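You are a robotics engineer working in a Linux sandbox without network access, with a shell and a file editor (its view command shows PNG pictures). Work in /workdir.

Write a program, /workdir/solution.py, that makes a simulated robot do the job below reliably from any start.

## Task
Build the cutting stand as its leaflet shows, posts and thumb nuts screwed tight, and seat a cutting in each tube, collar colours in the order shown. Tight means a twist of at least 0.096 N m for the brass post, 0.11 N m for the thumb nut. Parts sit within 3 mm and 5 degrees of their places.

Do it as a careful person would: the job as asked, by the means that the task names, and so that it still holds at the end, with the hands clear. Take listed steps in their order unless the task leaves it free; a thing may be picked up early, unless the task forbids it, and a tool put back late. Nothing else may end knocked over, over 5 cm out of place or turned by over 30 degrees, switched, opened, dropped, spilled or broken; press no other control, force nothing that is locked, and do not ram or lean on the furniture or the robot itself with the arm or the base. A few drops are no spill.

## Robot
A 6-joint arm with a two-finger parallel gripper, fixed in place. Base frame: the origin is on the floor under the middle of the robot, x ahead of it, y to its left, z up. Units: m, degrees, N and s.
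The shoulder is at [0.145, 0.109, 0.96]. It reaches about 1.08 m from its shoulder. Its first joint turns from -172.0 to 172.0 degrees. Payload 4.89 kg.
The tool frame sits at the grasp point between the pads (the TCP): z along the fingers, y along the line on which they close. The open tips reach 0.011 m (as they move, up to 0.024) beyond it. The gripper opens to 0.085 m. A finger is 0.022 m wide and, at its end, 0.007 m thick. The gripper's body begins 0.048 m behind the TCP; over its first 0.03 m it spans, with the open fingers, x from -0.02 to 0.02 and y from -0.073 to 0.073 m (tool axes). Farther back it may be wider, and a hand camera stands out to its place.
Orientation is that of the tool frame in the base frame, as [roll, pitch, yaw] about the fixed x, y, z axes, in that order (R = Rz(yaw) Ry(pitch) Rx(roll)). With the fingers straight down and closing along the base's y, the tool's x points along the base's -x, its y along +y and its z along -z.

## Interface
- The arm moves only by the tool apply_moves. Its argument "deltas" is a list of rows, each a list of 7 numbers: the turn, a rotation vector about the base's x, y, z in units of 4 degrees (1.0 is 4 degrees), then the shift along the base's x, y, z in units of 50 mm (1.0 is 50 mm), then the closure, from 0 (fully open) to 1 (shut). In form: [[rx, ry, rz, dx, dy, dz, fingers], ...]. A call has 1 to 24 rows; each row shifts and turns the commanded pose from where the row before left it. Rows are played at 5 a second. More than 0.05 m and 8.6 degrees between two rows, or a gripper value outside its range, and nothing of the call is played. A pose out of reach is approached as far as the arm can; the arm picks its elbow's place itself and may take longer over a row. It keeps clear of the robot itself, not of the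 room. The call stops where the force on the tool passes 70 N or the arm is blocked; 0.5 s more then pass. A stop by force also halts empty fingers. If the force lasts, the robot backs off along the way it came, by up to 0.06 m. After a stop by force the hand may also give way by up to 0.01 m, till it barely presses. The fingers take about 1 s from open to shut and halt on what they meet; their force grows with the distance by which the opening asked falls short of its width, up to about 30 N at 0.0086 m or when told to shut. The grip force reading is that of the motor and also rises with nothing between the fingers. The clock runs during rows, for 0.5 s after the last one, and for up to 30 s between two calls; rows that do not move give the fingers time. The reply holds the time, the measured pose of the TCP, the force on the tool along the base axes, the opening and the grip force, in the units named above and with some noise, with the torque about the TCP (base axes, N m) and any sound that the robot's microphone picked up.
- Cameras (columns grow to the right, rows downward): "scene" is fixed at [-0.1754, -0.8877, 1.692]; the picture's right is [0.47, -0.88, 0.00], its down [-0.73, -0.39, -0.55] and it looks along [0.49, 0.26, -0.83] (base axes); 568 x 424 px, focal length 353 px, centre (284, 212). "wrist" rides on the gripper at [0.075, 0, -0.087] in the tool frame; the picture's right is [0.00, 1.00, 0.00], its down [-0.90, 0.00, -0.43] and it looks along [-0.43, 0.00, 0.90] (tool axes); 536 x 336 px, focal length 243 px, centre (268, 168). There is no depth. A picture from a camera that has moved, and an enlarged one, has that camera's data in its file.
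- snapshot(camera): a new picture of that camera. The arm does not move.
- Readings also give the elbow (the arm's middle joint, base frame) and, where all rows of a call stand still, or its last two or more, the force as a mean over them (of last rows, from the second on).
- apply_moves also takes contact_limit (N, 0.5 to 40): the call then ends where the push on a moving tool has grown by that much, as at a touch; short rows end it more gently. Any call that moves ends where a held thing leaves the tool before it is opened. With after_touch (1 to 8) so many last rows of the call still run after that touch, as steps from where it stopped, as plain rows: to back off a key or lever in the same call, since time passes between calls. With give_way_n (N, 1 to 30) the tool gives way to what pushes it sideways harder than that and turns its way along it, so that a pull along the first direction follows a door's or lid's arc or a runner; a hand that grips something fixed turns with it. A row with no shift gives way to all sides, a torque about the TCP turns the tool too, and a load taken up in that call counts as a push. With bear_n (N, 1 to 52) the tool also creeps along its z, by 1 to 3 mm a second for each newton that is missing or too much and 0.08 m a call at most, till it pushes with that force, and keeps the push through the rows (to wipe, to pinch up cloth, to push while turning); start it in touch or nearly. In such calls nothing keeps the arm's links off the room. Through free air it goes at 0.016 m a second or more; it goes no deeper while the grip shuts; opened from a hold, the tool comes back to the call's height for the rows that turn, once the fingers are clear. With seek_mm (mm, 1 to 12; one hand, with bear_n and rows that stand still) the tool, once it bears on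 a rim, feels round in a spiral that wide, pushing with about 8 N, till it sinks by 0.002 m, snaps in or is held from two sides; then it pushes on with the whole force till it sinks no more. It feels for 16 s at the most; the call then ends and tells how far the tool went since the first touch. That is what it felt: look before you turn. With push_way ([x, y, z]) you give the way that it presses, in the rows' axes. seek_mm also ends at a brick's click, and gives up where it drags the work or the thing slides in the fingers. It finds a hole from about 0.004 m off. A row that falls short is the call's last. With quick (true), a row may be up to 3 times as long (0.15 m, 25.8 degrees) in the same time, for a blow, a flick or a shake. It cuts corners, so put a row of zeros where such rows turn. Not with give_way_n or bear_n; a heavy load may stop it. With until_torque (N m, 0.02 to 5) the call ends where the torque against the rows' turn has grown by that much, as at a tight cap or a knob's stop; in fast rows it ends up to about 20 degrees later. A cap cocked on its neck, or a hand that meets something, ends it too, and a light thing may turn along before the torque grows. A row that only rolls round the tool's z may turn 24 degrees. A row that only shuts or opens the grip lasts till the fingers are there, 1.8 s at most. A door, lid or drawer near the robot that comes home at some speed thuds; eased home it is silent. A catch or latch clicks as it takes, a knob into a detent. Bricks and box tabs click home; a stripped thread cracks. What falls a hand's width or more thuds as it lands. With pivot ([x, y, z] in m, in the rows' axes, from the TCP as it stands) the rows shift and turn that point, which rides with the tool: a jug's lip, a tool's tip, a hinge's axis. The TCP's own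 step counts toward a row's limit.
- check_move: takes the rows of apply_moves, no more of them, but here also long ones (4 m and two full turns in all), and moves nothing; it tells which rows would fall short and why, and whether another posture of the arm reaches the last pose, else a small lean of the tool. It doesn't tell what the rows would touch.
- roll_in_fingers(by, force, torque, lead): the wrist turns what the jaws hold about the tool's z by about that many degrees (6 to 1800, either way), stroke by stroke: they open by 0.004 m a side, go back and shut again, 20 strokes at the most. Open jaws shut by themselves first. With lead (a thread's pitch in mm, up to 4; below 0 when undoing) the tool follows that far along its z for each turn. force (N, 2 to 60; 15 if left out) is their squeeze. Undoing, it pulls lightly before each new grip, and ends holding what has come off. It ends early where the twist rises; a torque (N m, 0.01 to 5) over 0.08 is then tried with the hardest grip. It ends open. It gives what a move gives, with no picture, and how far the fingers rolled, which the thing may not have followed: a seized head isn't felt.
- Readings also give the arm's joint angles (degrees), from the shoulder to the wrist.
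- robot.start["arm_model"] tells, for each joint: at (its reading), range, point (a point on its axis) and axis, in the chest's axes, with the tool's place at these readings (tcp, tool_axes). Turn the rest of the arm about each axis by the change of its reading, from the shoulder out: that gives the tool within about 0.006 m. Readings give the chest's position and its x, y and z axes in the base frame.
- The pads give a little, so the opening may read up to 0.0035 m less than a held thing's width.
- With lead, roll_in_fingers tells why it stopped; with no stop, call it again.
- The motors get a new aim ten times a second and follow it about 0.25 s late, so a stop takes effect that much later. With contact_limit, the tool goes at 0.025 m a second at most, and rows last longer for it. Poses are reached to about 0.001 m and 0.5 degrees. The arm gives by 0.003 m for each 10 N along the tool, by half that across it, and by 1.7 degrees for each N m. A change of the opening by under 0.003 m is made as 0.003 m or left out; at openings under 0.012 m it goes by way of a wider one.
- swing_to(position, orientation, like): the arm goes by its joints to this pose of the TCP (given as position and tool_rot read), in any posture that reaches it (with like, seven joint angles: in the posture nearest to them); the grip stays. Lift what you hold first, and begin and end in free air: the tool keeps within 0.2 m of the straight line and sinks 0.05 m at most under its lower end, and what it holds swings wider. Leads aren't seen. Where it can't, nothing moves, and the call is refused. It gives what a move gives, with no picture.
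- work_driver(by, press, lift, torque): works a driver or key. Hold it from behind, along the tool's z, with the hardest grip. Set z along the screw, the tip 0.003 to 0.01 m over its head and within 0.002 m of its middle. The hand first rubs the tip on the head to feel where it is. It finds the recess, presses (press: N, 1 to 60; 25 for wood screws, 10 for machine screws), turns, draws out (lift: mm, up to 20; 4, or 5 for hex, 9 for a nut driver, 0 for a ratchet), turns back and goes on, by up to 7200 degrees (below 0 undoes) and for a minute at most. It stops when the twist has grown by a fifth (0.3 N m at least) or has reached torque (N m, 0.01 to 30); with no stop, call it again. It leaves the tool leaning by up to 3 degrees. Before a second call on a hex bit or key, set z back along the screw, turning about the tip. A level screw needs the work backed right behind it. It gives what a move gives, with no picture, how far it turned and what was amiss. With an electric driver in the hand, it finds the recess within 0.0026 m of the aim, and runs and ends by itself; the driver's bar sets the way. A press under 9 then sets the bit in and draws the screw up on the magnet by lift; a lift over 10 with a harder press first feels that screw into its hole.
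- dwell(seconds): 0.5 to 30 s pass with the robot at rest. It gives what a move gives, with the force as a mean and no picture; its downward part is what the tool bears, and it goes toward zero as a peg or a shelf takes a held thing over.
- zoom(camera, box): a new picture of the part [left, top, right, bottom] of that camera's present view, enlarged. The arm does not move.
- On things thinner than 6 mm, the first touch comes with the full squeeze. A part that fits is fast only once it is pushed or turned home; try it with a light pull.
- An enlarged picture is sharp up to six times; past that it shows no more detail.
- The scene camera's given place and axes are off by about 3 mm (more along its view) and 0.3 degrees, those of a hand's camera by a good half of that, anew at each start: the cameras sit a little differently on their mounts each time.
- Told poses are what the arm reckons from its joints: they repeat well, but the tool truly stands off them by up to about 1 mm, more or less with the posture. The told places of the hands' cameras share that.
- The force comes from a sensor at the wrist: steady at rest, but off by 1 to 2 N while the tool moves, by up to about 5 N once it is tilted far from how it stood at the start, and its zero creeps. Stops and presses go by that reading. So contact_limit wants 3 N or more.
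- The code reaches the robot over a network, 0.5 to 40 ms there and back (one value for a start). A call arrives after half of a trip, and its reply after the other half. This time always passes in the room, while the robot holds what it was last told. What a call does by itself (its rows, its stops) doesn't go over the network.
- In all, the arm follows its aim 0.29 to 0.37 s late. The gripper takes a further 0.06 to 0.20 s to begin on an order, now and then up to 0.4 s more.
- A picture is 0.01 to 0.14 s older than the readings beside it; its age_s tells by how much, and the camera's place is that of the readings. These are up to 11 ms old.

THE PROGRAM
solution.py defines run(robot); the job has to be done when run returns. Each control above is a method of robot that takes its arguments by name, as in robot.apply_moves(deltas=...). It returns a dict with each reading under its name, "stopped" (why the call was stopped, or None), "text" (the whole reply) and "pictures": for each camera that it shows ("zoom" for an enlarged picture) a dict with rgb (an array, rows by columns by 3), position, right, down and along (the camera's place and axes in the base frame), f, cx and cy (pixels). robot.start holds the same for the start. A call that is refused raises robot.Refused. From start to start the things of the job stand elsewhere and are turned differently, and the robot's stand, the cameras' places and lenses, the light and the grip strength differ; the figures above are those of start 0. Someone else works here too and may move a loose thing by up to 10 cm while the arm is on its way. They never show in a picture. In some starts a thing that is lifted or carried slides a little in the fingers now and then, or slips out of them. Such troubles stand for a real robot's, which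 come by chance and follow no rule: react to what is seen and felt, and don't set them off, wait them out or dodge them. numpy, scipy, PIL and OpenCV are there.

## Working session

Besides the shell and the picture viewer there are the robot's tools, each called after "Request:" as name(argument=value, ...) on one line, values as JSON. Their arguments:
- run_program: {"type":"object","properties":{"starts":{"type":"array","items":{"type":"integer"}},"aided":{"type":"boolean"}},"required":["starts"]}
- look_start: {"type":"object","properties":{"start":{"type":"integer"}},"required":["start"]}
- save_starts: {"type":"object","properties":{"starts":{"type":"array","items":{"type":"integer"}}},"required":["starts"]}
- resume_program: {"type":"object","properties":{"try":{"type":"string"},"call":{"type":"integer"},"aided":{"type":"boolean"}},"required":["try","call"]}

Start 0 reads:
time: 0.0
position: [0.4919, -0.1657, 1.0299]
tool_rot: [-180.0, 0.0, -180.0]
ft_force: [0.0, 0.0, 0.0]
torque: [0.0, 0.0, 0.0]
grip_width: 0.0851
finger_force: 0.0
joint angles: [-37.8, -4.5, 0.0, 111.1, 106.6, 90.0, -37.8]
elbow: [0.0381, 0.0261, 1.384]
chest position: [-0.0, -0.0, 0.96]
chest axes: [[1.0, 0.0, 0.0], [0.0, 1.0, 0.0], [0.0, 0.0, 1.0]]
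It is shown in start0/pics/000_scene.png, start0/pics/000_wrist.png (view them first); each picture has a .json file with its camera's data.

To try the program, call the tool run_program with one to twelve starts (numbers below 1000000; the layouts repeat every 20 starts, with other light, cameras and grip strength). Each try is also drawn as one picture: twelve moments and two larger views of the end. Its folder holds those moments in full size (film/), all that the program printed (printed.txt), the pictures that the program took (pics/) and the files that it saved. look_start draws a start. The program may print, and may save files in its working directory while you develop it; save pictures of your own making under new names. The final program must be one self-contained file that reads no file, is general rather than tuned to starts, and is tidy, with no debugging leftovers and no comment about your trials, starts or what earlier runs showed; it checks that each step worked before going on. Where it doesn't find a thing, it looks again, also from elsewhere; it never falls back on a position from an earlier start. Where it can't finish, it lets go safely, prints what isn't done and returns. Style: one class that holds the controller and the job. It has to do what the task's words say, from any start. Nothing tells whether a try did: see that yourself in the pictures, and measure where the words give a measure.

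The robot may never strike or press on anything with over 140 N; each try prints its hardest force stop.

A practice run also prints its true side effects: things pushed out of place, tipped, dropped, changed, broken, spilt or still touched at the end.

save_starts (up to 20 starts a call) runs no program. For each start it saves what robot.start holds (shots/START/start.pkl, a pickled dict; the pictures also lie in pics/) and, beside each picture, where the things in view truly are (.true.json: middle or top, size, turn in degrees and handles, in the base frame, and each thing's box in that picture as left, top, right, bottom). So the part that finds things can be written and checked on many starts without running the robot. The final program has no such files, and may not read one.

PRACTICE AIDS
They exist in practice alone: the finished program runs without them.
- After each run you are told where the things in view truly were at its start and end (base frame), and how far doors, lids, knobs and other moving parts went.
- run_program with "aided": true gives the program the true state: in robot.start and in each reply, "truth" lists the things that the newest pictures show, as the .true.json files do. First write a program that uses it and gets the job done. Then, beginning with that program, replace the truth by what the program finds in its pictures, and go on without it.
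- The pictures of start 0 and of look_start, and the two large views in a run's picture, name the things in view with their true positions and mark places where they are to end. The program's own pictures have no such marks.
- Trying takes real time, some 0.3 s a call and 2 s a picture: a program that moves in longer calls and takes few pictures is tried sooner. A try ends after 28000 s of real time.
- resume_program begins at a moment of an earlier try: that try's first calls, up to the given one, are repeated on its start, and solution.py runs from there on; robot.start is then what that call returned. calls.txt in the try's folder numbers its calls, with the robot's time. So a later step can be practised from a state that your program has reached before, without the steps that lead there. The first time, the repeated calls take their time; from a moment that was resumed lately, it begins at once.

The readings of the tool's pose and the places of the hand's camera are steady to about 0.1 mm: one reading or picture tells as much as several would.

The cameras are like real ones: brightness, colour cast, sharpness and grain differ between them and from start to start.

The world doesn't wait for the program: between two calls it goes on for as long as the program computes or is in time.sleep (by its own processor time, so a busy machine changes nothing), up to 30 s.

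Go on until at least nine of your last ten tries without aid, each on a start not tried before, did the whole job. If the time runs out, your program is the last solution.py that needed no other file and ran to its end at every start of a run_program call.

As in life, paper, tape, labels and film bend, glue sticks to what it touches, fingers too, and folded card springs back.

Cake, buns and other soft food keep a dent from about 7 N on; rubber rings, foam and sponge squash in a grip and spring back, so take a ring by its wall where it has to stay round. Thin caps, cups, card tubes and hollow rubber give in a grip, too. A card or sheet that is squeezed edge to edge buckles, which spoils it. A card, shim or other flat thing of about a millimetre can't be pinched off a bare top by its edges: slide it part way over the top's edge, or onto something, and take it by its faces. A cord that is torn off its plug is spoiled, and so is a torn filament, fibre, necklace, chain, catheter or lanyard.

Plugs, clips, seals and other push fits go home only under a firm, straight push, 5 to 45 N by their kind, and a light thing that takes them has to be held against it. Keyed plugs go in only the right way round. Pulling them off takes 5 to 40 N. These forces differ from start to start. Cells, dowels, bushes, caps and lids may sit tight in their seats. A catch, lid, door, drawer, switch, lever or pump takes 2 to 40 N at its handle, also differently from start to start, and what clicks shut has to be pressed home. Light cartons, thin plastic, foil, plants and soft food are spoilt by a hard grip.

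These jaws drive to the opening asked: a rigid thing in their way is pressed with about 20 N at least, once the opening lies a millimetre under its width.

```bash
cd /workdir; ls -laR . | head -50; cat start0/pics/*.json; nproc; free -g; python3 -V
```

```text
.:
total 16
drwxr-xr-x  4 agent agent 4096 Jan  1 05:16 .
drwxr-xr-x 22 root  root  4096 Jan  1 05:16 ..
drwxr-xr-x  2 agent agent 4096 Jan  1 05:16 pics
drwxr-xr-x  3 agent agent 4096 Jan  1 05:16 start0

./pics:
total 8
drwxr-xr-x 2 agent agent 4096 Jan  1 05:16 .
drwxr-xr-x 4 agent agent 4096 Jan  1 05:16 ..

./start0:
total 12
drwxr-xr-x 3 agent agent 4096 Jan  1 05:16 .
drwxr-xr-x 4 agent agent 4096 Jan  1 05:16 ..
drwxr-xr-x 2 agent agent 4096 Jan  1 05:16 pics

./start0/pics:
total 716
drwxr-xr-x 2 agent agent   4096 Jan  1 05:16 .
drwxr-xr-x 3 agent agent   4096 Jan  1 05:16 ..
-rw-r--r-- 1 agent agent    199 Jan  1  1970 000_scene.json
-rw-r--r-- 1 agent agent 415366 Jan  1  1970 000_scene.png
-rw-r--r-- 1 agent agent    193 Jan  1  1970 000_wrist.json
-rw-r--r-- 1 agent agent 295365 Jan  1  1970 000_wrist.png
{"position": [-0.1754, -0.8877, 1.692], "right": [0.4725, -0.8813, 0.0], "down": [-0.7334, -0.3931, -0.5547], "along": [0.4888, 0.2621, -0.8321], "f": 353.4, "cx": 284.0, "cy": 212.0, "age_s": 0.039}{"position": [0.4174, -0.1647, 1.1157], "right": [0.0009, 1.0, 0.0005], "down": [0.9024, -0.0011, 0.4308], "along": [0.4308, 0.0, -0.9024], "f": 243.1, "cx": 268.0, "cy": 168.0, "age_s": 0.041}2
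               total        used        free      shared  buff/cache   available
Mem:               3           0           3           0           0           3
Swap:              0           0           0
Python 3.13.15
```

View /workdir/start0/pics/000_scene.png

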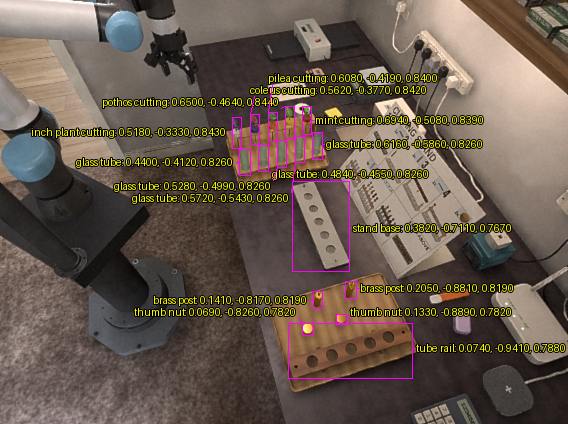

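View /workdir/start0/pics/000_wrist.png

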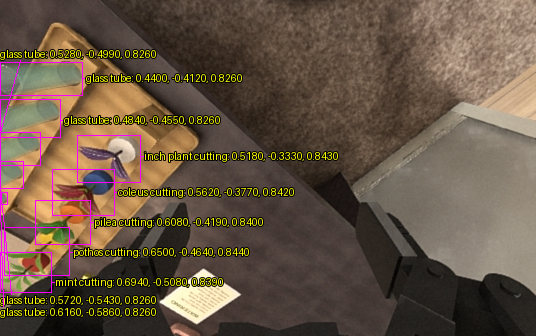

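Request:
save_starts(starts=[0,1,2,3,4,5,6,7,8,9,10,11,12,13,14,15,16,17,18,19])

```text
shots/0: start.pkl, pics/000_scene.true.json, pics/000_wrist.true.json
shots/1: start.pkl, pics/000_scene.true.json, pics/000_wrist.true.json
shots/2: start.pkl, pics/000_scene.true.json, pics/000_wrist.true.json
shots/3: start.pkl, pics/000_scene.true.json, pics/000_wrist.true.json
shots/4: start.pkl, pics/000_scene.true.json, pics/000_wrist.true.json
shots/5: start.pkl, pics/000_scene.true.json, pics/000_wrist.true.json
shots/6: start.pkl, pics/000_scene.true.json, pics/000_wrist.true.json
shots/7: start.pkl, pics/000_scene.true.json, pics/000_wrist.true.json
shots/8: start.pkl, pics/000_scene.true.json, pics/000_wrist.true.json
shots/9: start.pkl, pics/000_scene.true.json, pics/000_wrist.true.json
shots/10: start.pkl, pics/000_scene.true.json, pics/000_wrist.true.json
shots/11: start.pkl, pics/000_scene.true.json, pics/000_wrist.true.json
shots/12: start.pkl, pics/000_scene.true.json, pics/000_wrist.true.json
shots/13: start.pkl, pics/000_scene.true.json, pics/000_wrist.true.json
shots/14: start.pkl, pics/000_scene.true.json, pics/000_wrist.true.json
shots/15: start.pkl, pics/000_scene.true.json, pics/000_wrist.true.json
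shots/16: start.pkl, pics/000_scene.true.json, pics/000_wrist.true.json
shots/17: start.pkl, pics/000_scene.true.json, pics/000_wrist.true.json
shots/18: start.pkl, pics/000_scene.true.json, pics/000_wrist.true.json
shots/19: start.pkl, pics/000_scene.true.json, pics/000_wrist.true.json
```

Request:
look_start(start=1)

```text
time: 0.0
position: [0.3922, -0.4354, 1.0435]
tool_rot: [-179.9, 0.0, -180.0]
ft_force: [0.0, 0.0, 0.0]
torque: [0.0, 0.0, 0.0]
grip_width: 0.0851
finger_force: 0.0
joint angles: [-66.8, 6.9, 0.0, 97.3, 104.3, 90.1, -66.8]
elbow: [0.086, -0.044, 1.3819]
chest position: [0.0, -0.0, 0.96]
chest axes: [[1.0, 0.0, 0.0], [0.0, 1.0, 0.0], [0.0, 0.0, 1.0]]
pictures: runs/002_start1/pics/000_scene.png, runs/002_start1/pics/000_wrist.png
```

```bash
cd /workdir; ls -R shots/0 runs; cat shots/0/pics/000_scene.true.json; echo; python3 -c "
import pickle
d=pickle.load(open('shots/0/start.pkl','rb'))
for k,v in d.items():
    if k=='pictures':
        for c,p in v.items(): print(c,{a:(b if a!='rgb' else b.shape) for a,b in p.items()})
    else: print(k,v)
"
```

```text
runs:
002_start1

runs/002_start1:
pics

runs/002_start1/pics:
000_scene.json
000_scene.png
000_wrist.json
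000_wrist.png

shots/0:
pics
start.pkl

shots/0/pics:
000_scene.json
000_scene.png
000_scene.true.json
000_wrist.json
000_wrist.png
000_wrist.true.json
{"time_s": 0.0, "things": [{"name": "stand base", "centre": [0.382, -0.711, 0.767], "size": [0.31, 0.075, 0.034], "yaw": -134.0, "tilt": 0, "foot_top_z": [0.75, 0.784], "box": [292, 181, 349, 271]}, {"name": "tube rail", "centre": [0.074, -0.941, 0.788], "size": [0.31, 0.044, 0.012], "yaw": -45.0, "tilt": 0, "foot_top_z": [0.782, 0.794], "box": [288, 323, 412, 378]}, {"name": "glass tube", "centre": [0.44, -0.412, 0.826], "size": [0.027, 0.027, 0.105], "yaw": -135.0, "tilt": 0, "foot_top_z": [0.774, 0.879], "box": [239, 149, 250, 175]}, {"name": "pothos cutting", "centre": [0.65, -0.464, 0.844], "size": [0.03, 0.051, 0.121], "yaw": -45.0, "tilt": 0, "foot_top_z": [0.783, 0.904], "box": [285, 106, 294, 138]}, {"name": "glass tube", "centre": [0.484, -0.455, 0.826], "size": [0.027, 0.027, 0.105], "yaw": -135.0, "tilt": 0, "foot_top_z": [0.774, 0.879], "box": [258, 144, 268, 171]}, {"name": "inch plant cutting", "centre": [0.518, -0.333, 0.843], "size": [0.03, 0.06, 0.12], "yaw": -45.0, "tilt": 0, "foot_top_z": [0.783, 0.903], "box": [232, 117, 241, 148]}, {"name": "glass tube", "centre": [0.528, -0.499, 0.826], "size": [0.027, 0.027, 0.105], "yaw": -135.0, "tilt": 0, "foot_top_z": [0.774, 0.879], "box": [277, 140, 286, 167]}, {"name": "mint cutting", "centre": [0.694, -0.508, 0.839], "size": [0.03, 0.046, 0.112], "yaw": -45.0, "tilt": 0, "foot_top_z": [0.783, 0.895], "box": [302, 106, 311, 134]}, {"name": "glass tube", "centre": [0.572, -0.543, 0.826], "size": [0.027, 0.027, 0.105], "yaw": -135.0, "tilt": 0, "foot_top_z": [0.774, 0.879], "box": [295, 136, 304, 162]}, {"name": "coleus cutting", "centre": [0.562, -0.377, 0.842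], "size": [0.03, 0.057, 0.118], "yaw": -45.0, "tilt": 0, "foot_top_z": [0.783, 0.901], "box": [250, 114, 259, 144]}, {"name": "glass tube", "centre": [0.616, -0.586, 0.826], "size": [0.027, 0.027, 0.105], "yaw": -135.0, "tilt": 0, "foot_top_z": [0.774, 0.879], "box": [312, 132, 322, 159]}, {"name": "pilea cutting", "centre": [0.608, -0.419, 0.84], "size": [0.03, 0.041, 0.114], "yaw": -45.0, "tilt": 0, "foot_top_z": [0.783, 0.897], "box": [268, 112, 277, 141]}, {"name": "brass post", "centre": [0.141, -0.817, 0.819], "size": [0.018, 0.018, 0.091], "yaw": -135.0, "tilt": 0, "foot_top_z": [0.774, 0.865], "box": [313, 291, 322, 308]}, {"name": "brass post", "centre": [0.205, -0.881, 0.819], "size": [0.018, 0.018, 0.091], "yaw": -135.0, "tilt": 0, "foot_top_z": [0.774, 0.865], "box": [345, 281, 356, 298]}, {"name": "thumb nut", "centre": [0.069, -0.826, 0.782], "size": [0.026, 0.026, 0.016], "yaw": -135.0, "tilt": 0, "foot_top_z": [0.774, 0.79], "box": [302, 323, 313, 335]}, {"name": "thumb nut", "centre": [0.133, -0.889, 0.782], "size": [0.026, 0.026, 0.016], "yaw": -135.0, "tilt": 0, "foot_top_z": [0.774, 0.79], "box": [336, 314, 346, 324]}]}
stopped None
text time: 0.0
position: [0.4919, -0.1657, 1.0299]
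tool_rot: [-180.0, 0.0, -180.0]
ft_force: [0.0, 0.0, 0.0]
torque: [0.0, 0.0, 0.0]
grip_width: 0.0851
finger_force: 0.0
joint angles: [-37.8, -4.5, 0.0, 111.1, 106.6, 90.0, -37.8]
elbow: [0.0381, 0.0261, 1.384]
chest position: [-0.0, -0.0, 0.96]
chest axes: [[1.0, 0.0, 0.0], [0.0, 1.0, 0.0], [0.0, 0.0, 1.0]]
time 0.0
position [0.4919, -0.1657, 1.0299]
tool_rot [-180.0, 0.0, -180.0]
ft_force [0.0, 0.0, 0.0]
torque [0.0, 0.0, 0.0]
grip_width 0.0851
finger_force 0.0
joint angles [-37.8, -4.5, 0.0, 111.1, 106.6, 90.0, -37.8]
elbow [0.0381, 0.0261, 1.384]
chest position [-0.0, -0.0, 0.96]
chest axes [[1.0, 0.0, 0.0], [0.0, 1.0, 0.0], [0.0, 0.0, 1.0]]
scene {'position': array([-0.1754, -0.8877,  1.692 ]), 'right': array([ 0.4725, -0.8813,  0.    ]), 'down': array([-0.7334, -0.3931, -0.5547]), 'along': array([ 0.4888,  0.2621, -0.8321]), 'f': 353.4, 'cx': 284.0, 'cy': 212.0, 'age_s': 0.039, 'rgb': (424, 568, 3)}
wrist {'position': array([ 0.4174, -0.1647,  1.1157]), 'right': array([9.e-04, 1.e+00, 5.e-04]), 'down': array([ 0.9024, -0.0011,  0.4308]), 'along': array([ 0.4308,  0.    , -0.9024]), 'f': 243.1, 'cx': 268.0, 'cy': 168.0, 'age_s': 0.041, 'rgb': (336, 536, 3)}
arm_model {'at': [-37.8, -4.46, 0.0, 111.05, 106.61, 90.01, -37.81], 'range': [[-170.0, 170.0], [-95.0, 112.0], [0.0, 0.0], [2.0, 164.0], [-66.0, 273.0], [-170.0, 170.0], [-175.0, 175.0]], 'point': [[0.06, 0.0, 0.0], [0.1446, 0.109, 0.0], [0.1446, 0.109, 0.0], [0.0382, 0.0258, 0.4237], [0.335, -0.2045, 0.3118], [0.4128, -0.1041, 0.3118], [0.4919, -0.1655, 0.2118]], 'axis': [[0.0, 0.0, 1.0], [0.6129, 0.7901, 0.0], [0.0, 0.0, 0.0], [0.6129, 0.7901, 0.0], [-0.6129, -0.7901, 0.0], [-0.7901, 0.6129, -0.0004], [0.0001, -0.0004, -1.0]], 'slides': [False, False, False, False, False, False, False], 'tcp': [0.4919, -0.1655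, 0.0698], 'tool_axes': [[-1.0, -0.0002, -0.0001], [-0.0002, 1.0, -0.0004], [0.0001, -0.0004, -1.0]]}
```

View /workdir/runs/002_start1/pics/000_scene.png

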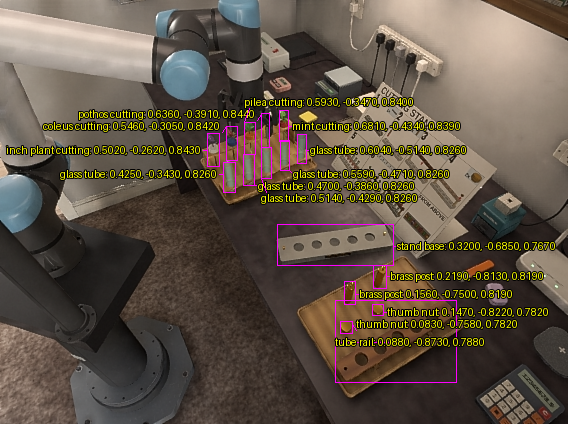

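```bash
cd /workdir; mkdir -p view; cat > montage.py <<'E'
import pickle,numpy as np,cv2,json
from PIL import Image
ims=[];ws=[]
for s in range(20):
    d=pickle.load(open(f'shots/{s}/start.pkl','rb'))
    p=d['pictures']['scene'];w=d['pictures']['wrist']
    im=p['rgb'].copy();cv2.putText(im,str(s),(5,25),0,1,(255,255,0),2)
    ims.append(im)
    print(s,d['position'],d['tool_rot'],d['joint angles'],d['chest position'],d['chest axes'][0],p['position'],p['along'],p['f'],p['rgb'].shape,w['f'],w['rgb'].shape,w['position']-np.array(d['position']))
for k in range(0,20,6):
    g=ims[k:k+6]
    while len(g)<6:g.append(np.zeros_like(g[0]))
    Image.fromarray(np.vstack([np.hstack(g[:3]),np.hstack(g[3:])])).save(f'view/m{k}.png')
for s in range(20):
    t=json.load(open(f'shots/{s}/pics/000_scene.true.json'))['things']
    print(s)
    for n in ['stand base','tube rail','brass post','thumb nut','glass tube','cutting']:
        print('   ',n,[(x['centre'],x['yaw']) for x in t if n in x['name']][:2], [x['size'] for x in t if n in x['name']][:1], [x['foot_top_z'] for x in t if n in x['name']][:1],len([x for x in t if n in x['name']]))
E
python3 montage.py
```

```text
0 [0.4919, -0.1657, 1.0299] [-180.0, 0.0, -180.0] [-37.8, -4.5, 0.0, 111.1, 106.6, 90.0, -37.8] [-0.0, -0.0, 0.96] [1.0, 0.0, 0.0] [-0.1754 -0.8877  1.692 ] [ 0.4888  0.2621 -0.8321] 353.4 (424, 568, 3) 243.1 (336, 536, 3) [-0.0745  0.001   0.0858]
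1 [0.3922, -0.4354, 1.0435] [-179.9, 0.0, -180.0] [-66.8, 6.9, 0.0, 97.3, 104.3, 90.1, -66.8] [0.0, -0.0, 0.96] [1.0, 0.0, 0.0] [-0.3023 -0.7249  1.625 ] [ 0.6181  0.1793 -0.7654] 380.7 (424, 568, 3) 243.1 (336, 536, 3) [-0.0751  0.0009  0.086 ]
2 [0.4608, -0.208, 1.0702] [-179.9, 0.0, -180.0] [-44.6, -7.4, 0.0, 107.6, 100.3, 90.1, -44.7] [0.0002, -0.0001, 0.9599] [1.0, 0.0, 0.0] [-0.2749 -0.8532  1.6207] [ 0.5609  0.2685 -0.7831] 363.8 (424, 568, 3) 243.1 (336, 536, 3) [-0.0743  0.0004  0.0862]
3 [-0.1753, -0.7558, 1.0736] [-180.0, 0.0, -180.0] [-117.1, 43.2, 0.0, 40.1, 83.2, 90.0, -117.0] [-0.0, 0.0, 0.9598] [1.0, 0.0, 0.0] [0.2923 0.006  1.6819] [-0.022  -0.5338 -0.8453] 455.1 (424, 568, 3) 243.1 (336, 536, 3) [-0.0751  0.001   0.086 ]
4 [0.5035, -0.1951, 1.0516] [-179.9, 0.0, 180.0] [-39.8, -2.1, 0.0, 105.6, 103.5, 90.0, -39.8] [-0.0, 0.0001, 0.96] [1.0, 0.0, 0.0] [-0.5301 -0.9909  1.7524] [ 0.6774  0.2969 -0.6731] 533.7 (424, 568, 3) 243.1 (336, 536, 3) [-0.0748 -0.0009  0.0857]
5 [0.3783, -0.3455, 1.1327] [180.0, 0.0, -180.0] [-63.9, -5.6, 0.0, 96.8, 91.2, 90.0, -63.9] [0.0, 0.0, 0.96] [1.0, 0.0, 0.0] [-0.5619 -0.6957  1.4684] [ 0.7801  0.1152 -0.615 ] 428.2 (424, 568, 3) 243.1 (336, 536, 3) [-7.62e-02  1.00e-04  8.58e-02]
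6 [-0.2198, -0.744, 1.1047] [180.0, 0.0, 180.0] [-120.3, 45.1, 0.0, 32.0, 77.2, 90.0, -120.3] [-0.0001, 0.0001, 0.9599] [1.0, 0.0, 0.0] [0.6227 0.0247 1.4991] [-0.3567 -0.6815 -0.6391] 477.3 (424, 568, 3) 243.1 (336, 536, 3) [-0.0744 -0.001   0.0857]
7 [0.0791, -0.4892, 1.0434] [180.0, 0.0, 180.0] [-103.7, -1.1, 0.0, 105.8, 104.7, 90.0, -103.6] [-0.0001, -0.0, 0.9602] [1.0, 0.0, 0.0] [-0.1124 -0.8393  1.6584] [ 0.5099  0.2823 -0.8126] 356.8 (424, 568, 3) 243.1 (336, 536, 3) [-0.0754  0.0011  0.0862]
8 [0.5274, -0.2891, 1.0547] [180.0, 0.0, 180.0] [-45.9, 6.8, 0.0, 95.8, 102.6, 90.0, -45.9] [-0.0, 0.0, 0.9599] [1.0, 0.0, 0.0] [-0.2864 -0.9327  1.6017] [ 0.5686  0.3355 -0.7511] 371.2 (424, 568, 3) 243.1 (336, 536, 3) [-0.0761  0.0005  0.0859]
9 [0.4875, -0.2615, 1.0644] [180.0, 0.0, -180.0] [-47.0, -0.2, 0.0, 101.7, 101.6, 90.0, -47.0] [0.0001, 0.0, 0.9601] [1.0, 0.0, 0.0] [-0.5245 -0.7108  1.8266] [ 0.6924  0.1235 -0.7109] 548.3 (424, 568, 3) 243.1 (336, 536, 3) [-0.0742 -0.0006  0.0858]
10 [0.4779, -0.1234, 1.0745] [-180.0, 0.0, -180.0] [-34.4, -9.8, 0.0, 108.9, 99.1, 90.0, -34.4] [0.0, 0.0002, 0.9599] [1.0, 0.0, 0.0] [-0.4315 -0.6892  1.4994] [ 0.724   0.1786 -0.6663] 390.3 (424, 568, 3) 243.1 (336, 536, 3) [-0.0752 -0.001   0.0864]
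11 [0.4699, -0.355, 1.1073] [-180.0, 0.0, -180.0] [-55.2, 4.7, 0.0, 90.3, 95.0, 90.0, -55.2] [-0.0002, -0.0, 0.9597] [1.0, 0.0, 0.0] [-0.5957 -0.486   1.7487] [ 0.7263  0.0097 -0.6873] 582.5 (424, 568, 3) 243.1 (336, 536, 3) [-0.0751 -0.0009  0.0859]
12 [0.0309, -0.4471, 1.1201] [-180.0, -0.1, 180.0] [-111.1, -8.7, 0.0, 101.3, 92.7, 90.0, -111.1] [0.0001, -0.0002, 0.9602] [1.0, 0.0, 0.0] [0.5144 0.0814 1.6131] [-0.1562 -0.6122 -0.7751] 483.4 (424, 568, 3) 243.1 (336, 536, 3) [-0.0759  0.0008  0.0857]
13 [0.2577, -0.5665, 1.0841] [180.0, 0.0, 180.0] [-83.7, 13.0, 0.0, 84.0, 97.1, 90.0, -83.6] [-0.0, -0.0, 0.9599] [1.0, 0.0, 0.0] [ 0.64   -0.0689  1.6364] [-0.2705 -0.5424 -0.7953] 467.9 (424, 568, 3) 243.1 (336, 536, 3) [-0.0745  0.0007  0.0865]
14 [-0.0489, -0.5585, 1.1182] [-179.9, -0.1, -180.0] [-114.7, 8.2, 0.0, 84.8, 93.2, 90.0, -114.7] [0.0001, 0.0001, 0.9601] [1.0, 0.0, 0.0] [-0.3067 -0.9468  1.4896] [ 0.6638  0.3615 -0.6548] 386.2 (424, 568, 3) 243.1 (336, 536, 3) [-0.0743  0.0002  0.0861]
15 [0.0046, -0.5286, 1.0721] [-180.0, 0.0, 180.0] [-110.6, 3.8, 0.0, 96.5, 100.4, 90.0, -110.6] [-0.0, 0.0001, 0.96] [1.0, 0.0, 0.0] [-0.4347 -1.0769  1.4155] [ 0.7019  0.4174 -0.5772] 415.6 (424, 568, 3) 243.1 (336, 536, 3) [-0.0754 -0.0005  0.0862]
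16 [0.097, -0.4454, 1.1241] [180.0, 0.0, -180.0] [-102.7, -8.8, 0.0, 100.9, 92.0, 90.0, -102.7] [0.0, 0.0, 0.96] [1.0, 0.0, 0.0] [0.6934 0.2371 1.4039] [-0.3107 -0.7573 -0.5744] 527.1 (424, 568, 3) 243.1 (336, 536, 3) [-0.0741 -0.0003  0.086 ]
17 [0.2159, -0.4953, 1.0864] [180.0, 0.0, -180.0] [-87.5, 1.8, 0.0, 96.5, 98.3, 90.0, -87.5] [-0.0001, -0.0, 0.96] [1.0, 0.0, 0.0] [-0.5251 -0.6171  1.3908] [ 0.8208  0.1527 -0.5504] 432.1 (424, 568, 3) 243.1 (336, 536, 3) [-0.0744 -0.0009  0.0857]
18 [0.1109, -0.4871, 1.111] [-180.0, 0.0, -180.0] [-99.9, -2.6, 0.0, 97.3, 94.7, 90.0, -99.9] [0.0001, 0.0001, 0.9599] [1.0, 0.0, 0.0] [0.4419 0.2677 1.4804] [-0.0693 -0.7638 -0.6417] 540.9 (424, 568, 3) 243.1 (336, 536, 3) [-0.0744  0.0005  0.0859]
19 [0.1755, -0.4538, 1.125] [-179.9, 0.0, -180.0] [-92.4, -5.8, 0.0, 98.2, 92.4, 90.0, -92.4] [-0.0001, -0.0001, 0.9602] [1.0, 0.0, 0.0] [-0.4196 -0.7428  1.5271] [ 0.744   0.0706 -0.6644] 420.5 (424, 568, 3) 243.1 (336, 536, 3) [-0.0743 -0.0001  0.0861]
0
    stand base [([0.382, -0.711, 0.767], -134.0)] [[0.31, 0.075, 0.034]] [[0.75, 0.784]] 1
    tube rail [([0.074, -0.941, 0.788], -45.0)] [[0.31, 0.044, 0.012]] [[0.782, 0.794]] 1
    brass post [([0.141, -0.817, 0.819], -135.0), ([0.205, -0.881, 0.819], -135.0)] [[0.018, 0.018, 0.091]] [[0.774, 0.865]] 2
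    thumb nut [([0.069, -0.826, 0.782], -135.0), ([0.133, -0.889, 0.782], -135.0)] [[0.026, 0.026, 0.016]] [[0.774, 0.79]] 2
    glass tube [([0.44, -0.412, 0.826], -135.0), ([0.484, -0.455, 0.826], -135.0)] [[0.027, 0.027, 0.105]] [[0.774, 0.879]] 5
    cutting [([0.65, -0.464, 0.844], -45.0), ([0.518, -0.333, 0.843], -45.0)] [[0.03, 0.051, 0.121]] [[0.783, 0.904]] 5
1
    stand base [([0.32, -0.685, 0.767], -64.0)] [[0.31, 0.075, 0.034]] [[0.75, 0.784]] 1
    tube rail [([0.088, -0.873, 0.788], -45.0)] [[0.31, 0.044, 0.012]] [[0.782, 0.794]] 1
    brass post [([0.156, -0.75, 0.819], -135.0), ([0.219, -0.813, 0.819], -135.0)] [[0.018, 0.018, 0.091]] [[0.774, 0.865]] 2
    thumb nut [([0.083, -0.758, 0.782], -135.0), ([0.147, -0.822, 0.782], -135.0)] [[0.026, 0.026, 0.016]] [[0.774, 0.79]] 2
    glass tube [([0.425, -0.343, 0.826], -134.0), ([0.47, -0.386, 0.826], -134.0)] [[0.027, 0.027, 0.105]] [[0.774, 0.879]] 5
    cutting [([0.636, -0.391, 0.844], -44.0), ([0.502, -0.262, 0.843], -44.0)] [[0.03, 0.051, 0.121]] [[0.783, 0.904]] 5
2
    stand base [([0.374, -0.739, 0.767], -123.0)] [[0.31, 0.075, 0.034]] [[0.75, 0.784]] 1
    tube rail [([0.053, -0.909, 0.788], -45.0)] [[0.31, 0.044, 0.012]] [[0.782, 0.794]] 1
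    brass post [([0.12, -0.785, 0.819], -135.0), ([0.184, -0.849, 0.819], -135.0)] [[0.018, 0.018, 0.091]] [[0.774, 0.865]] 2
    thumb nut [([0.048, -0.793, 0.782], -135.0), ([0.112, -0.857, 0.782], -135.0)] [[0.026, 0.026, 0.016]] [[0.774, 0.79]] 2
    glass tube [([0.373, -0.39, 0.826], -132.0), ([0.419, -0.431, 0.826], -132.0)] [[0.027, 0.027, 0.105]] [[0.774, 0.879]] 5
    cutting [([0.586, -0.432, 0.844], -42.0), ([0.447, -0.307, 0.843], -42.0)] [[0.03, 0.051, 0.121]] [[0.783, 0.904]] 5
3
    stand base [([0.332, -0.605, 0.767], 102.0)] [[0.31, 0.075, 0.034]] [[0.75, 0.784]] 1
    tube rail [([0.018, -0.873, 0.788], -45.0)] [[0.31, 0.044, 0.012]] [[0.782, 0.794]] 1
    brass post [([0.085, -0.75, 0.819], -135.0), ([0.148, -0.813, 0.819], -135.0)] [[0.018, 0.018, 0.091]] [[0.774, 0.865]] 2
    thumb nut [([0.013, -0.758, 0.782], -135.0), ([0.076, -0.822, 0.782], -135.0)] [[0.026, 0.026, 0.016]] [[0.774, 0.79]] 2
    glass tube [([0.356, -0.335, 0.826], -132.0), ([0.403, -0.376, 0.826], -132.0)] [[0.027, 0.027, 0.105]] [[0.774, 0.879]] 5
    cutting [([0.569, -0.377, 0.844], -42.0), ([0.431, -0.252, 0.843], -42.0)] [[0.03, 0.051, 0.121]] [[0.783, 0.904]] 5
4
    stand base [([0.418, -0.693, 0.767], -136.0)] [[0.31, 0.075, 0.034]] [[0.75, 0.784]] 1
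    tube rail [([0.124, -0.909, 0.788], -45.0)] [[0.31, 0.044, 0.012]] [[0.782, 0.794]] 1
    brass post [([0.191, -0.785, 0.819], -135.0), ([0.255, -0.849, 0.819], -135.0)] [[0.018, 0.018, 0.091]] [[0.774, 0.865]] 2
    thumb nut [([0.119, -0.793, 0.782], -135.0), ([0.182, -0.857, 0.782], -135.0)] [[0.026, 0.026, 0.016]] [[0.774, 0.79]] 2
    glass tube [([0.468, -0.389, 0.826], -134.0), ([0.513, -0.432, 0.826], -134.0)] [[0.027, 0.027, 0.105]] [[0.774, 0.879]] 5
    cutting [([0.679, -0.439, 0.844], -44.0), ([0.546, -0.309, 0.843], -44.0)] [[0.03, 0.051, 0.121]] [[0.783, 0.904]] 5
5
    stand base [([0.258, -0.676, 0.767], -1.0)] [[0.31, 0.075, 0.034]] [[0.75, 0.784]] 1
    tube rail [([-0.018, -0.909, 0.788], -45.0)] [[0.31, 0.044, 0.012]] [[0.782, 0.794]] 1
    brass post [([0.049, -0.785, 0.819], -135.0), ([0.113, -0.849, 0.819], -135.0)] [[0.018, 0.018, 0.091]] [[0.774, 0.865]] 2
    thumb nut [([-0.023, -0.793, 0.782], -135.0), ([0.041, -0.857, 0.782], -135.0)] [[0.026, 0.026, 0.016]] [[0.774, 0.79]] 2
    glass tube [([0.309, -0.373, 0.826], -132.0), ([0.355, -0.415, 0.826], -132.0)] [[0.027, 0.027, 0.105]] [[0.774, 0.879]] 5
    cutting [([0.522, -0.415, 0.844], -42.0), ([0.384, -0.29, 0.843], -42.0)] [[0.03, 0.051, 0.121]] [[0.783, 0.904]] 5
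6
    stand base [([0.307, -0.727, 0.767], -145.0)] [[0.31, 0.075, 0.034]] [[0.75, 0.784]] 1
    tube rail [([0.018, -0.944, 0.788], -45.0)] [[0.31, 0.044, 0.012]] [[0.782, 0.794]] 1
    brass post [([0.085, -0.82, 0.819], -135.0), ([0.148, -0.884, 0.819], -135.0)] [[0.018, 0.018, 0.091]] [[0.774, 0.865]] 2
    thumb nut [([0.013, -0.829, 0.782], -135.0), ([0.076, -0.892, 0.782], -135.0)] [[0.026, 0.026, 0.016]] [[0.774, 0.79]] 2
    glass tube [([0.366, -0.408, 0.826], -134.0), ([0.411, -0.452, 0.826], -134.0)] [[0.027, 0.027, 0.105]] [[0.774, 0.879]] 5
    cutting [([0.577, -0.459, 0.844], -44.0), ([0.444, -0.329, 0.843], -44.0)] [[0.03, 0.051, 0.121]] [[0.783, 0.904]] 5
7
    stand base [([0.451, -0.645, 0.767], -139.0)] [[0.31, 0.075, 0.034]] [[0.75, 0.784]] 1
    tube rail [([0.159, -0.873, 0.788], -45.0)] [[0.31, 0.044, 0.012]] [[0.782, 0.794]] 1
    brass post [([0.226, -0.75, 0.819], -135.0), ([0.29, -0.813, 0.819], -135.0)] [[0.018, 0.018, 0.091]] [[0.774, 0.865]] 2
    thumb nut [([0.154, -0.758, 0.782], -135.0), ([0.218, -0.822, 0.782], -135.0)] [[0.026, 0.026, 0.016]] [[0.774, 0.79]] 2
    glass tube [([0.491, -0.359, 0.826], -128.0), ([0.54, -0.397, 0.826], -128.0)] [[0.027, 0.027, 0.105]] [[0.774, 0.879]] 5
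    cutting [([0.705, -0.387, 0.844], -38.0), ([0.56, -0.272, 0.843], -38.0)] [[0.03, 0.051, 0.121]] [[0.783, 0.904]] 5
8
    stand base [([0.352, -0.699, 0.767], -171.0)] [[0.31, 0.075, 0.034]] [[0.75, 0.784]] 1
    tube rail [([0.053, -0.909, 0.788], -45.0)] [[0.31, 0.044, 0.012]] [[0.782, 0.794]] 1
    brass post [([0.12, -0.785, 0.819], -135.0), ([0.184, -0.849, 0.819], -135.0)] [[0.018, 0.018, 0.091]] [[0.774, 0.865]] 2
    thumb nut [([0.048, -0.793, 0.782], -135.0), ([0.112, -0.857, 0.782], -135.0)] [[0.026, 0.026, 0.016]] [[0.774, 0.79]] 2
    glass tube [([0.395, -0.363, 0.826], -136.0), ([0.438, -0.407, 0.826], -136.0)] [[0.027, 0.027, 0.105]] [[0.774, 0.879]] 5
    cutting [([0.603, -0.42, 0.844], -46.0), ([0.475, -0.286, 0.843], -46.0)] [[0.03, 0.051, 0.121]] [[0.783, 0.904]] 5
9
    stand base [([0.434, -0.651, 0.767], -136.0)] [[0.31, 0.075, 0.034]] [[0.75, 0.784]] 1
    tube rail [([0.159, -0.873, 0.788], -45.0)] [[0.31, 0.044, 0.012]] [[0.782, 0.794]] 1
    brass post [([0.226, -0.75, 0.819], -135.0), ([0.29, -0.813, 0.819], -135.0)] [[0.018, 0.018, 0.091]] [[0.774, 0.865]] 2
    thumb nut [([0.154, -0.758, 0.782], -135.0), ([0.218, -0.822, 0.782], -135.0)] [[0.026, 0.026, 0.016]] [[0.774, 0.79]] 2
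    glass tube [([0.512, -0.341, 0.826], -136.0), ([0.555, -0.385, 0.826], -136.0)] [[0.027, 0.027, 0.105]] [[0.774, 0.879]] 5
    cutting [([0.721, -0.397, 0.844], -46.0), ([0.592, -0.263, 0.843], -46.0)] [[0.03, 0.051, 0.121]] [[0.783, 0.904]] 5
10
    stand base [([0.338, -0.614, 0.767], -118.0)] [[0.31, 0.075, 0.034]] [[0.75, 0.784]] 1
    tube rail [([0.043, -0.83, 0.788], -45.0)] [[0.31, 0.044, 0.012]] [[0.782, 0.794]] 1
    brass post [([0.11, -0.706, 0.819], -135.0), ([0.174, -0.77, 0.819], -135.0)] [[0.018, 0.018, 0.091]] [[0.774, 0.865]] 2
    thumb nut [([0.038, -0.715, 0.782], -135.0), ([0.102, -0.778, 0.782], -135.0)] [[0.026, 0.026, 0.016]] [[0.774, 0.79]] 2
    glass tube [([0.389, -0.296, 0.826], -135.0), ([0.433, -0.34, 0.826], -135.0)] [[0.027, 0.027, 0.105]] [[0.774, 0.879]] 5
    cutting [([0.599, -0.351, 0.844], -45.0), ([0.469, -0.218, 0.843], -45.0)] [[0.03, 0.051, 0.121]] [[0.783, 0.904]] 5
11
    stand base [([0.451, -0.58, 0.767], -135.0)] [[0.31, 0.075, 0.034]] [[0.75, 0.784]] 1
    tube rail [([0.159, -0.803, 0.788], -45.0)] [[0.31, 0.044, 0.012]] [[0.782, 0.794]] 1
    brass post [([0.226, -0.679, 0.819], -135.0), ([0.29, -0.742, 0.819], -135.0)] [[0.018, 0.018, 0.091]] [[0.774, 0.865]] 2
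    thumb nut [([0.154, -0.687, 0.782], -135.0), ([0.218, -0.751, 0.782], -135.0)] [[0.026, 0.026, 0.016]] [[0.774, 0.79]] 2
    glass tube [([0.503, -0.284, 0.826], -135.0), ([0.547, -0.327, 0.826], -135.0)] [[0.027, 0.027, 0.105]] [[0.774, 0.879]] 5
    cutting [([0.713, -0.337, 0.844], -45.0), ([0.581, -0.205, 0.843], -45.0)] [[0.03, 0.051, 0.121]] [[0.783, 0.904]] 5
12
    stand base [([0.416, -0.627, 0.767], -136.0)] [[0.31, 0.075, 0.034]] [[0.75, 0.784]] 1
    tube rail [([0.124, -0.838, 0.788], -45.0)] [[0.31, 0.044, 0.012]] [[0.782, 0.794]] 1
    brass post [([0.191, -0.714, 0.819], -135.0), ([0.255, -0.778, 0.819], -135.0)] [[0.018, 0.018, 0.091]] [[0.774, 0.865]] 2
    thumb nut [([0.119, -0.723, 0.782], -135.0), ([0.182, -0.786, 0.782], -135.0)] [[0.026, 0.026, 0.016]] [[0.774, 0.79]] 2
    glass tube [([0.46, -0.306, 0.826], -132.0), ([0.506, -0.347, 0.826], -132.0)] [[0.027, 0.027, 0.105]] [[0.774, 0.879]] 5
    cutting [([0.672, -0.348, 0.844], -42.0), ([0.534, -0.223, 0.843], -42.0)] [[0.03, 0.051, 0.121]] [[0.783, 0.904]] 5
13
    stand base [([0.4, -0.677, 0.767], -134.0)] [[0.31, 0.075, 0.034]] [[0.75, 0.784]] 1
    tube rail [([0.113, -0.908, 0.788], -45.0)] [[0.31, 0.044, 0.012]] [[0.782, 0.794]] 1
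    brass post [([0.18, -0.784, 0.819], -135.0), ([0.243, -0.847, 0.819], -135.0)] [[0.018, 0.018, 0.091]] [[0.774, 0.865]] 2
    thumb nut [([0.107, -0.793, 0.782], -135.0), ([0.171, -0.856, 0.782], -135.0)] [[0.026, 0.026, 0.016]] [[0.774, 0.79]] 2
    glass tube [([0.459, -0.386, 0.826], -130.0), ([0.506, -0.426, 0.826], -130.0)] [[0.027, 0.027, 0.105]] [[0.774, 0.879]] 5
    cutting [([0.672, -0.422, 0.844], -40.0), ([0.531, -0.301, 0.843], -40.0)] [[0.03, 0.051, 0.121]] [[0.783, 0.904]] 5
14
    stand base [([0.413, -0.676, 0.767], -3.0)] [[0.31, 0.075, 0.034]] [[0.75, 0.784]] 1
    tube rail [([0.124, -0.909, 0.788], -45.0)] [[0.31, 0.044, 0.012]] [[0.782, 0.794]] 1
    brass post [([0.191, -0.785, 0.819], -135.0), ([0.255, -0.849, 0.819], -135.0)] [[0.018, 0.018, 0.091]] [[0.774, 0.865]] 2
    thumb nut [([0.119, -0.793, 0.782], -135.0), ([0.182, -0.857, 0.782], -135.0)] [[0.026, 0.026, 0.016]] [[0.774, 0.79]] 2
    glass tube [([0.478, -0.367, 0.826], -136.0), ([0.521, -0.411, 0.826], -136.0)] [[0.027, 0.027, 0.105]] [[0.774, 0.879]] 5
    cutting [([0.687, -0.423, 0.844], -46.0), ([0.558, -0.289, 0.843], -46.0)] [[0.03, 0.051, 0.121]] [[0.783, 0.904]] 5
15
    stand base [([0.322, -0.704, 0.767], -95.0)] [[0.31, 0.075, 0.034]] [[0.75, 0.784]] 1
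    tube rail [([0.018, -0.944, 0.788], -45.0)] [[0.31, 0.044, 0.012]] [[0.782, 0.794]] 1
    brass post [([0.085, -0.82, 0.819], -135.0), ([0.148, -0.884, 0.819], -135.0)] [[0.018, 0.018, 0.091]] [[0.774, 0.865]] 2
    thumb nut [([0.013, -0.829, 0.782], -135.0), ([0.076, -0.892, 0.782], -135.0)] [[0.026, 0.026, 0.016]] [[0.774, 0.79]] 2
    glass tube [([0.351, -0.398, 0.826], -134.0), ([0.396, -0.44, 0.826], -134.0)] [[0.027, 0.027, 0.105]] [[0.774, 0.879]] 5
    cutting [([0.562, -0.446, 0.844], -44.0), ([0.428, -0.317, 0.843], -44.0)] [[0.03, 0.051, 0.121]] [[0.783, 0.904]] 5
16
    stand base [([0.426, -0.545, 0.767], -133.0)] [[0.31, 0.075, 0.034]] [[0.75, 0.784]] 1
    tube rail [([0.124, -0.767, 0.788], -45.0)] [[0.31, 0.044, 0.012]] [[0.782, 0.794]] 1
    brass post [([0.191, -0.643, 0.819], -135.0), ([0.255, -0.707, 0.819], -135.0)] [[0.018, 0.018, 0.091]] [[0.774, 0.865]] 2
    thumb nut [([0.119, -0.652, 0.782], -135.0), ([0.182, -0.716, 0.782], -135.0)] [[0.026, 0.026, 0.016]] [[0.774, 0.79]] 2
    glass tube [([0.467, -0.248, 0.826], -135.0), ([0.511, -0.292, 0.826], -135.0)] [[0.027, 0.027, 0.105]] [[0.774, 0.879]] 5
    cutting [([0.677, -0.301, 0.844], -45.0), ([0.546, -0.17, 0.843], -45.0)] [[0.03, 0.051, 0.121]] [[0.783, 0.904]] 5
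17
    stand base [([0.335, -0.535, 0.767], -140.0)] [[0.31, 0.075, 0.034]] [[0.75, 0.784]] 1
    tube rail [([0.042, -0.767, 0.788], -44.0)] [[0.31, 0.044, 0.012]] [[0.782, 0.794]] 1
    brass post [([0.107, -0.643, 0.819], -134.0), ([0.172, -0.706, 0.819], -134.0)] [[0.018, 0.018, 0.091]] [[0.774, 0.865]] 2
    thumb nut [([0.035, -0.652, 0.782], -134.0), ([0.1, -0.715, 0.782], -134.0)] [[0.026, 0.026, 0.016]] [[0.774, 0.79]] 2
    glass tube [([0.4, -0.245, 0.826], -135.0), ([0.444, -0.29, 0.826], -135.0)] [[0.027, 0.027, 0.105]] [[0.774, 0.879]] 5
    cutting [([0.61, -0.3, 0.844], -45.0), ([0.479, -0.167, 0.843], -45.0)] [[0.03, 0.051, 0.121]] [[0.783, 0.904]] 5
18
    stand base [([0.341, -0.543, 0.767], -147.0)] [[0.31, 0.075, 0.034]] [[0.75, 0.784]] 1
    tube rail [([0.053, -0.767, 0.788], -45.0)] [[0.31, 0.044, 0.012]] [[0.782, 0.794]] 1
    brass post [([0.12, -0.643, 0.819], -135.0), ([0.184, -0.707, 0.819], -135.0)] [[0.018, 0.018, 0.091]] [[0.774, 0.865]] 2
    thumb nut [([0.048, -0.652, 0.782], -135.0), ([0.112, -0.716, 0.782], -135.0)] [[0.026, 0.026, 0.016]] [[0.774, 0.79]] 2
    glass tube [([0.393, -0.241, 0.826], -133.0), ([0.439, -0.283, 0.826], -133.0)] [[0.027, 0.027, 0.105]] [[0.774, 0.879]] 5
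    cutting [([0.605, -0.286, 0.844], -43.0), ([0.468, -0.16, 0.843], -43.0)] [[0.03, 0.051, 0.121]] [[0.783, 0.904]] 5
19
    stand base [([0.397, -0.805, 0.767], -119.0)] [[0.31, 0.075, 0.034]] [[0.75, 0.784]] 1
    tube rail [([0.088, -1.015, 0.788], -45.0)] [[0.31, 0.044, 0.012]] [[0.782, 0.794]] 1
    brass post [([0.156, -0.891, 0.819], -135.0), ([0.219, -0.955, 0.819], -135.0)] [[0.018, 0.018, 0.091]] [[0.774, 0.865]] 2
    thumb nut [([0.083, -0.899, 0.782], -135.0), ([0.147, -0.963, 0.782], -135.0)] [[0.026, 0.026, 0.016]] [[0.774, 0.79]] 2
    glass tube [([0.431, -0.459, 0.826], -135.0), ([0.475, -0.503, 0.826], -135.0)] [[0.027, 0.027, 0.105]] [[0.774, 0.879]] 5
    cutting [([0.641, -0.512, 0.844], -45.0), ([0.509, -0.38, 0.843], -45.0)] [[0.03, 0.051, 0.121]] [[0.783, 0.904]] 5
```

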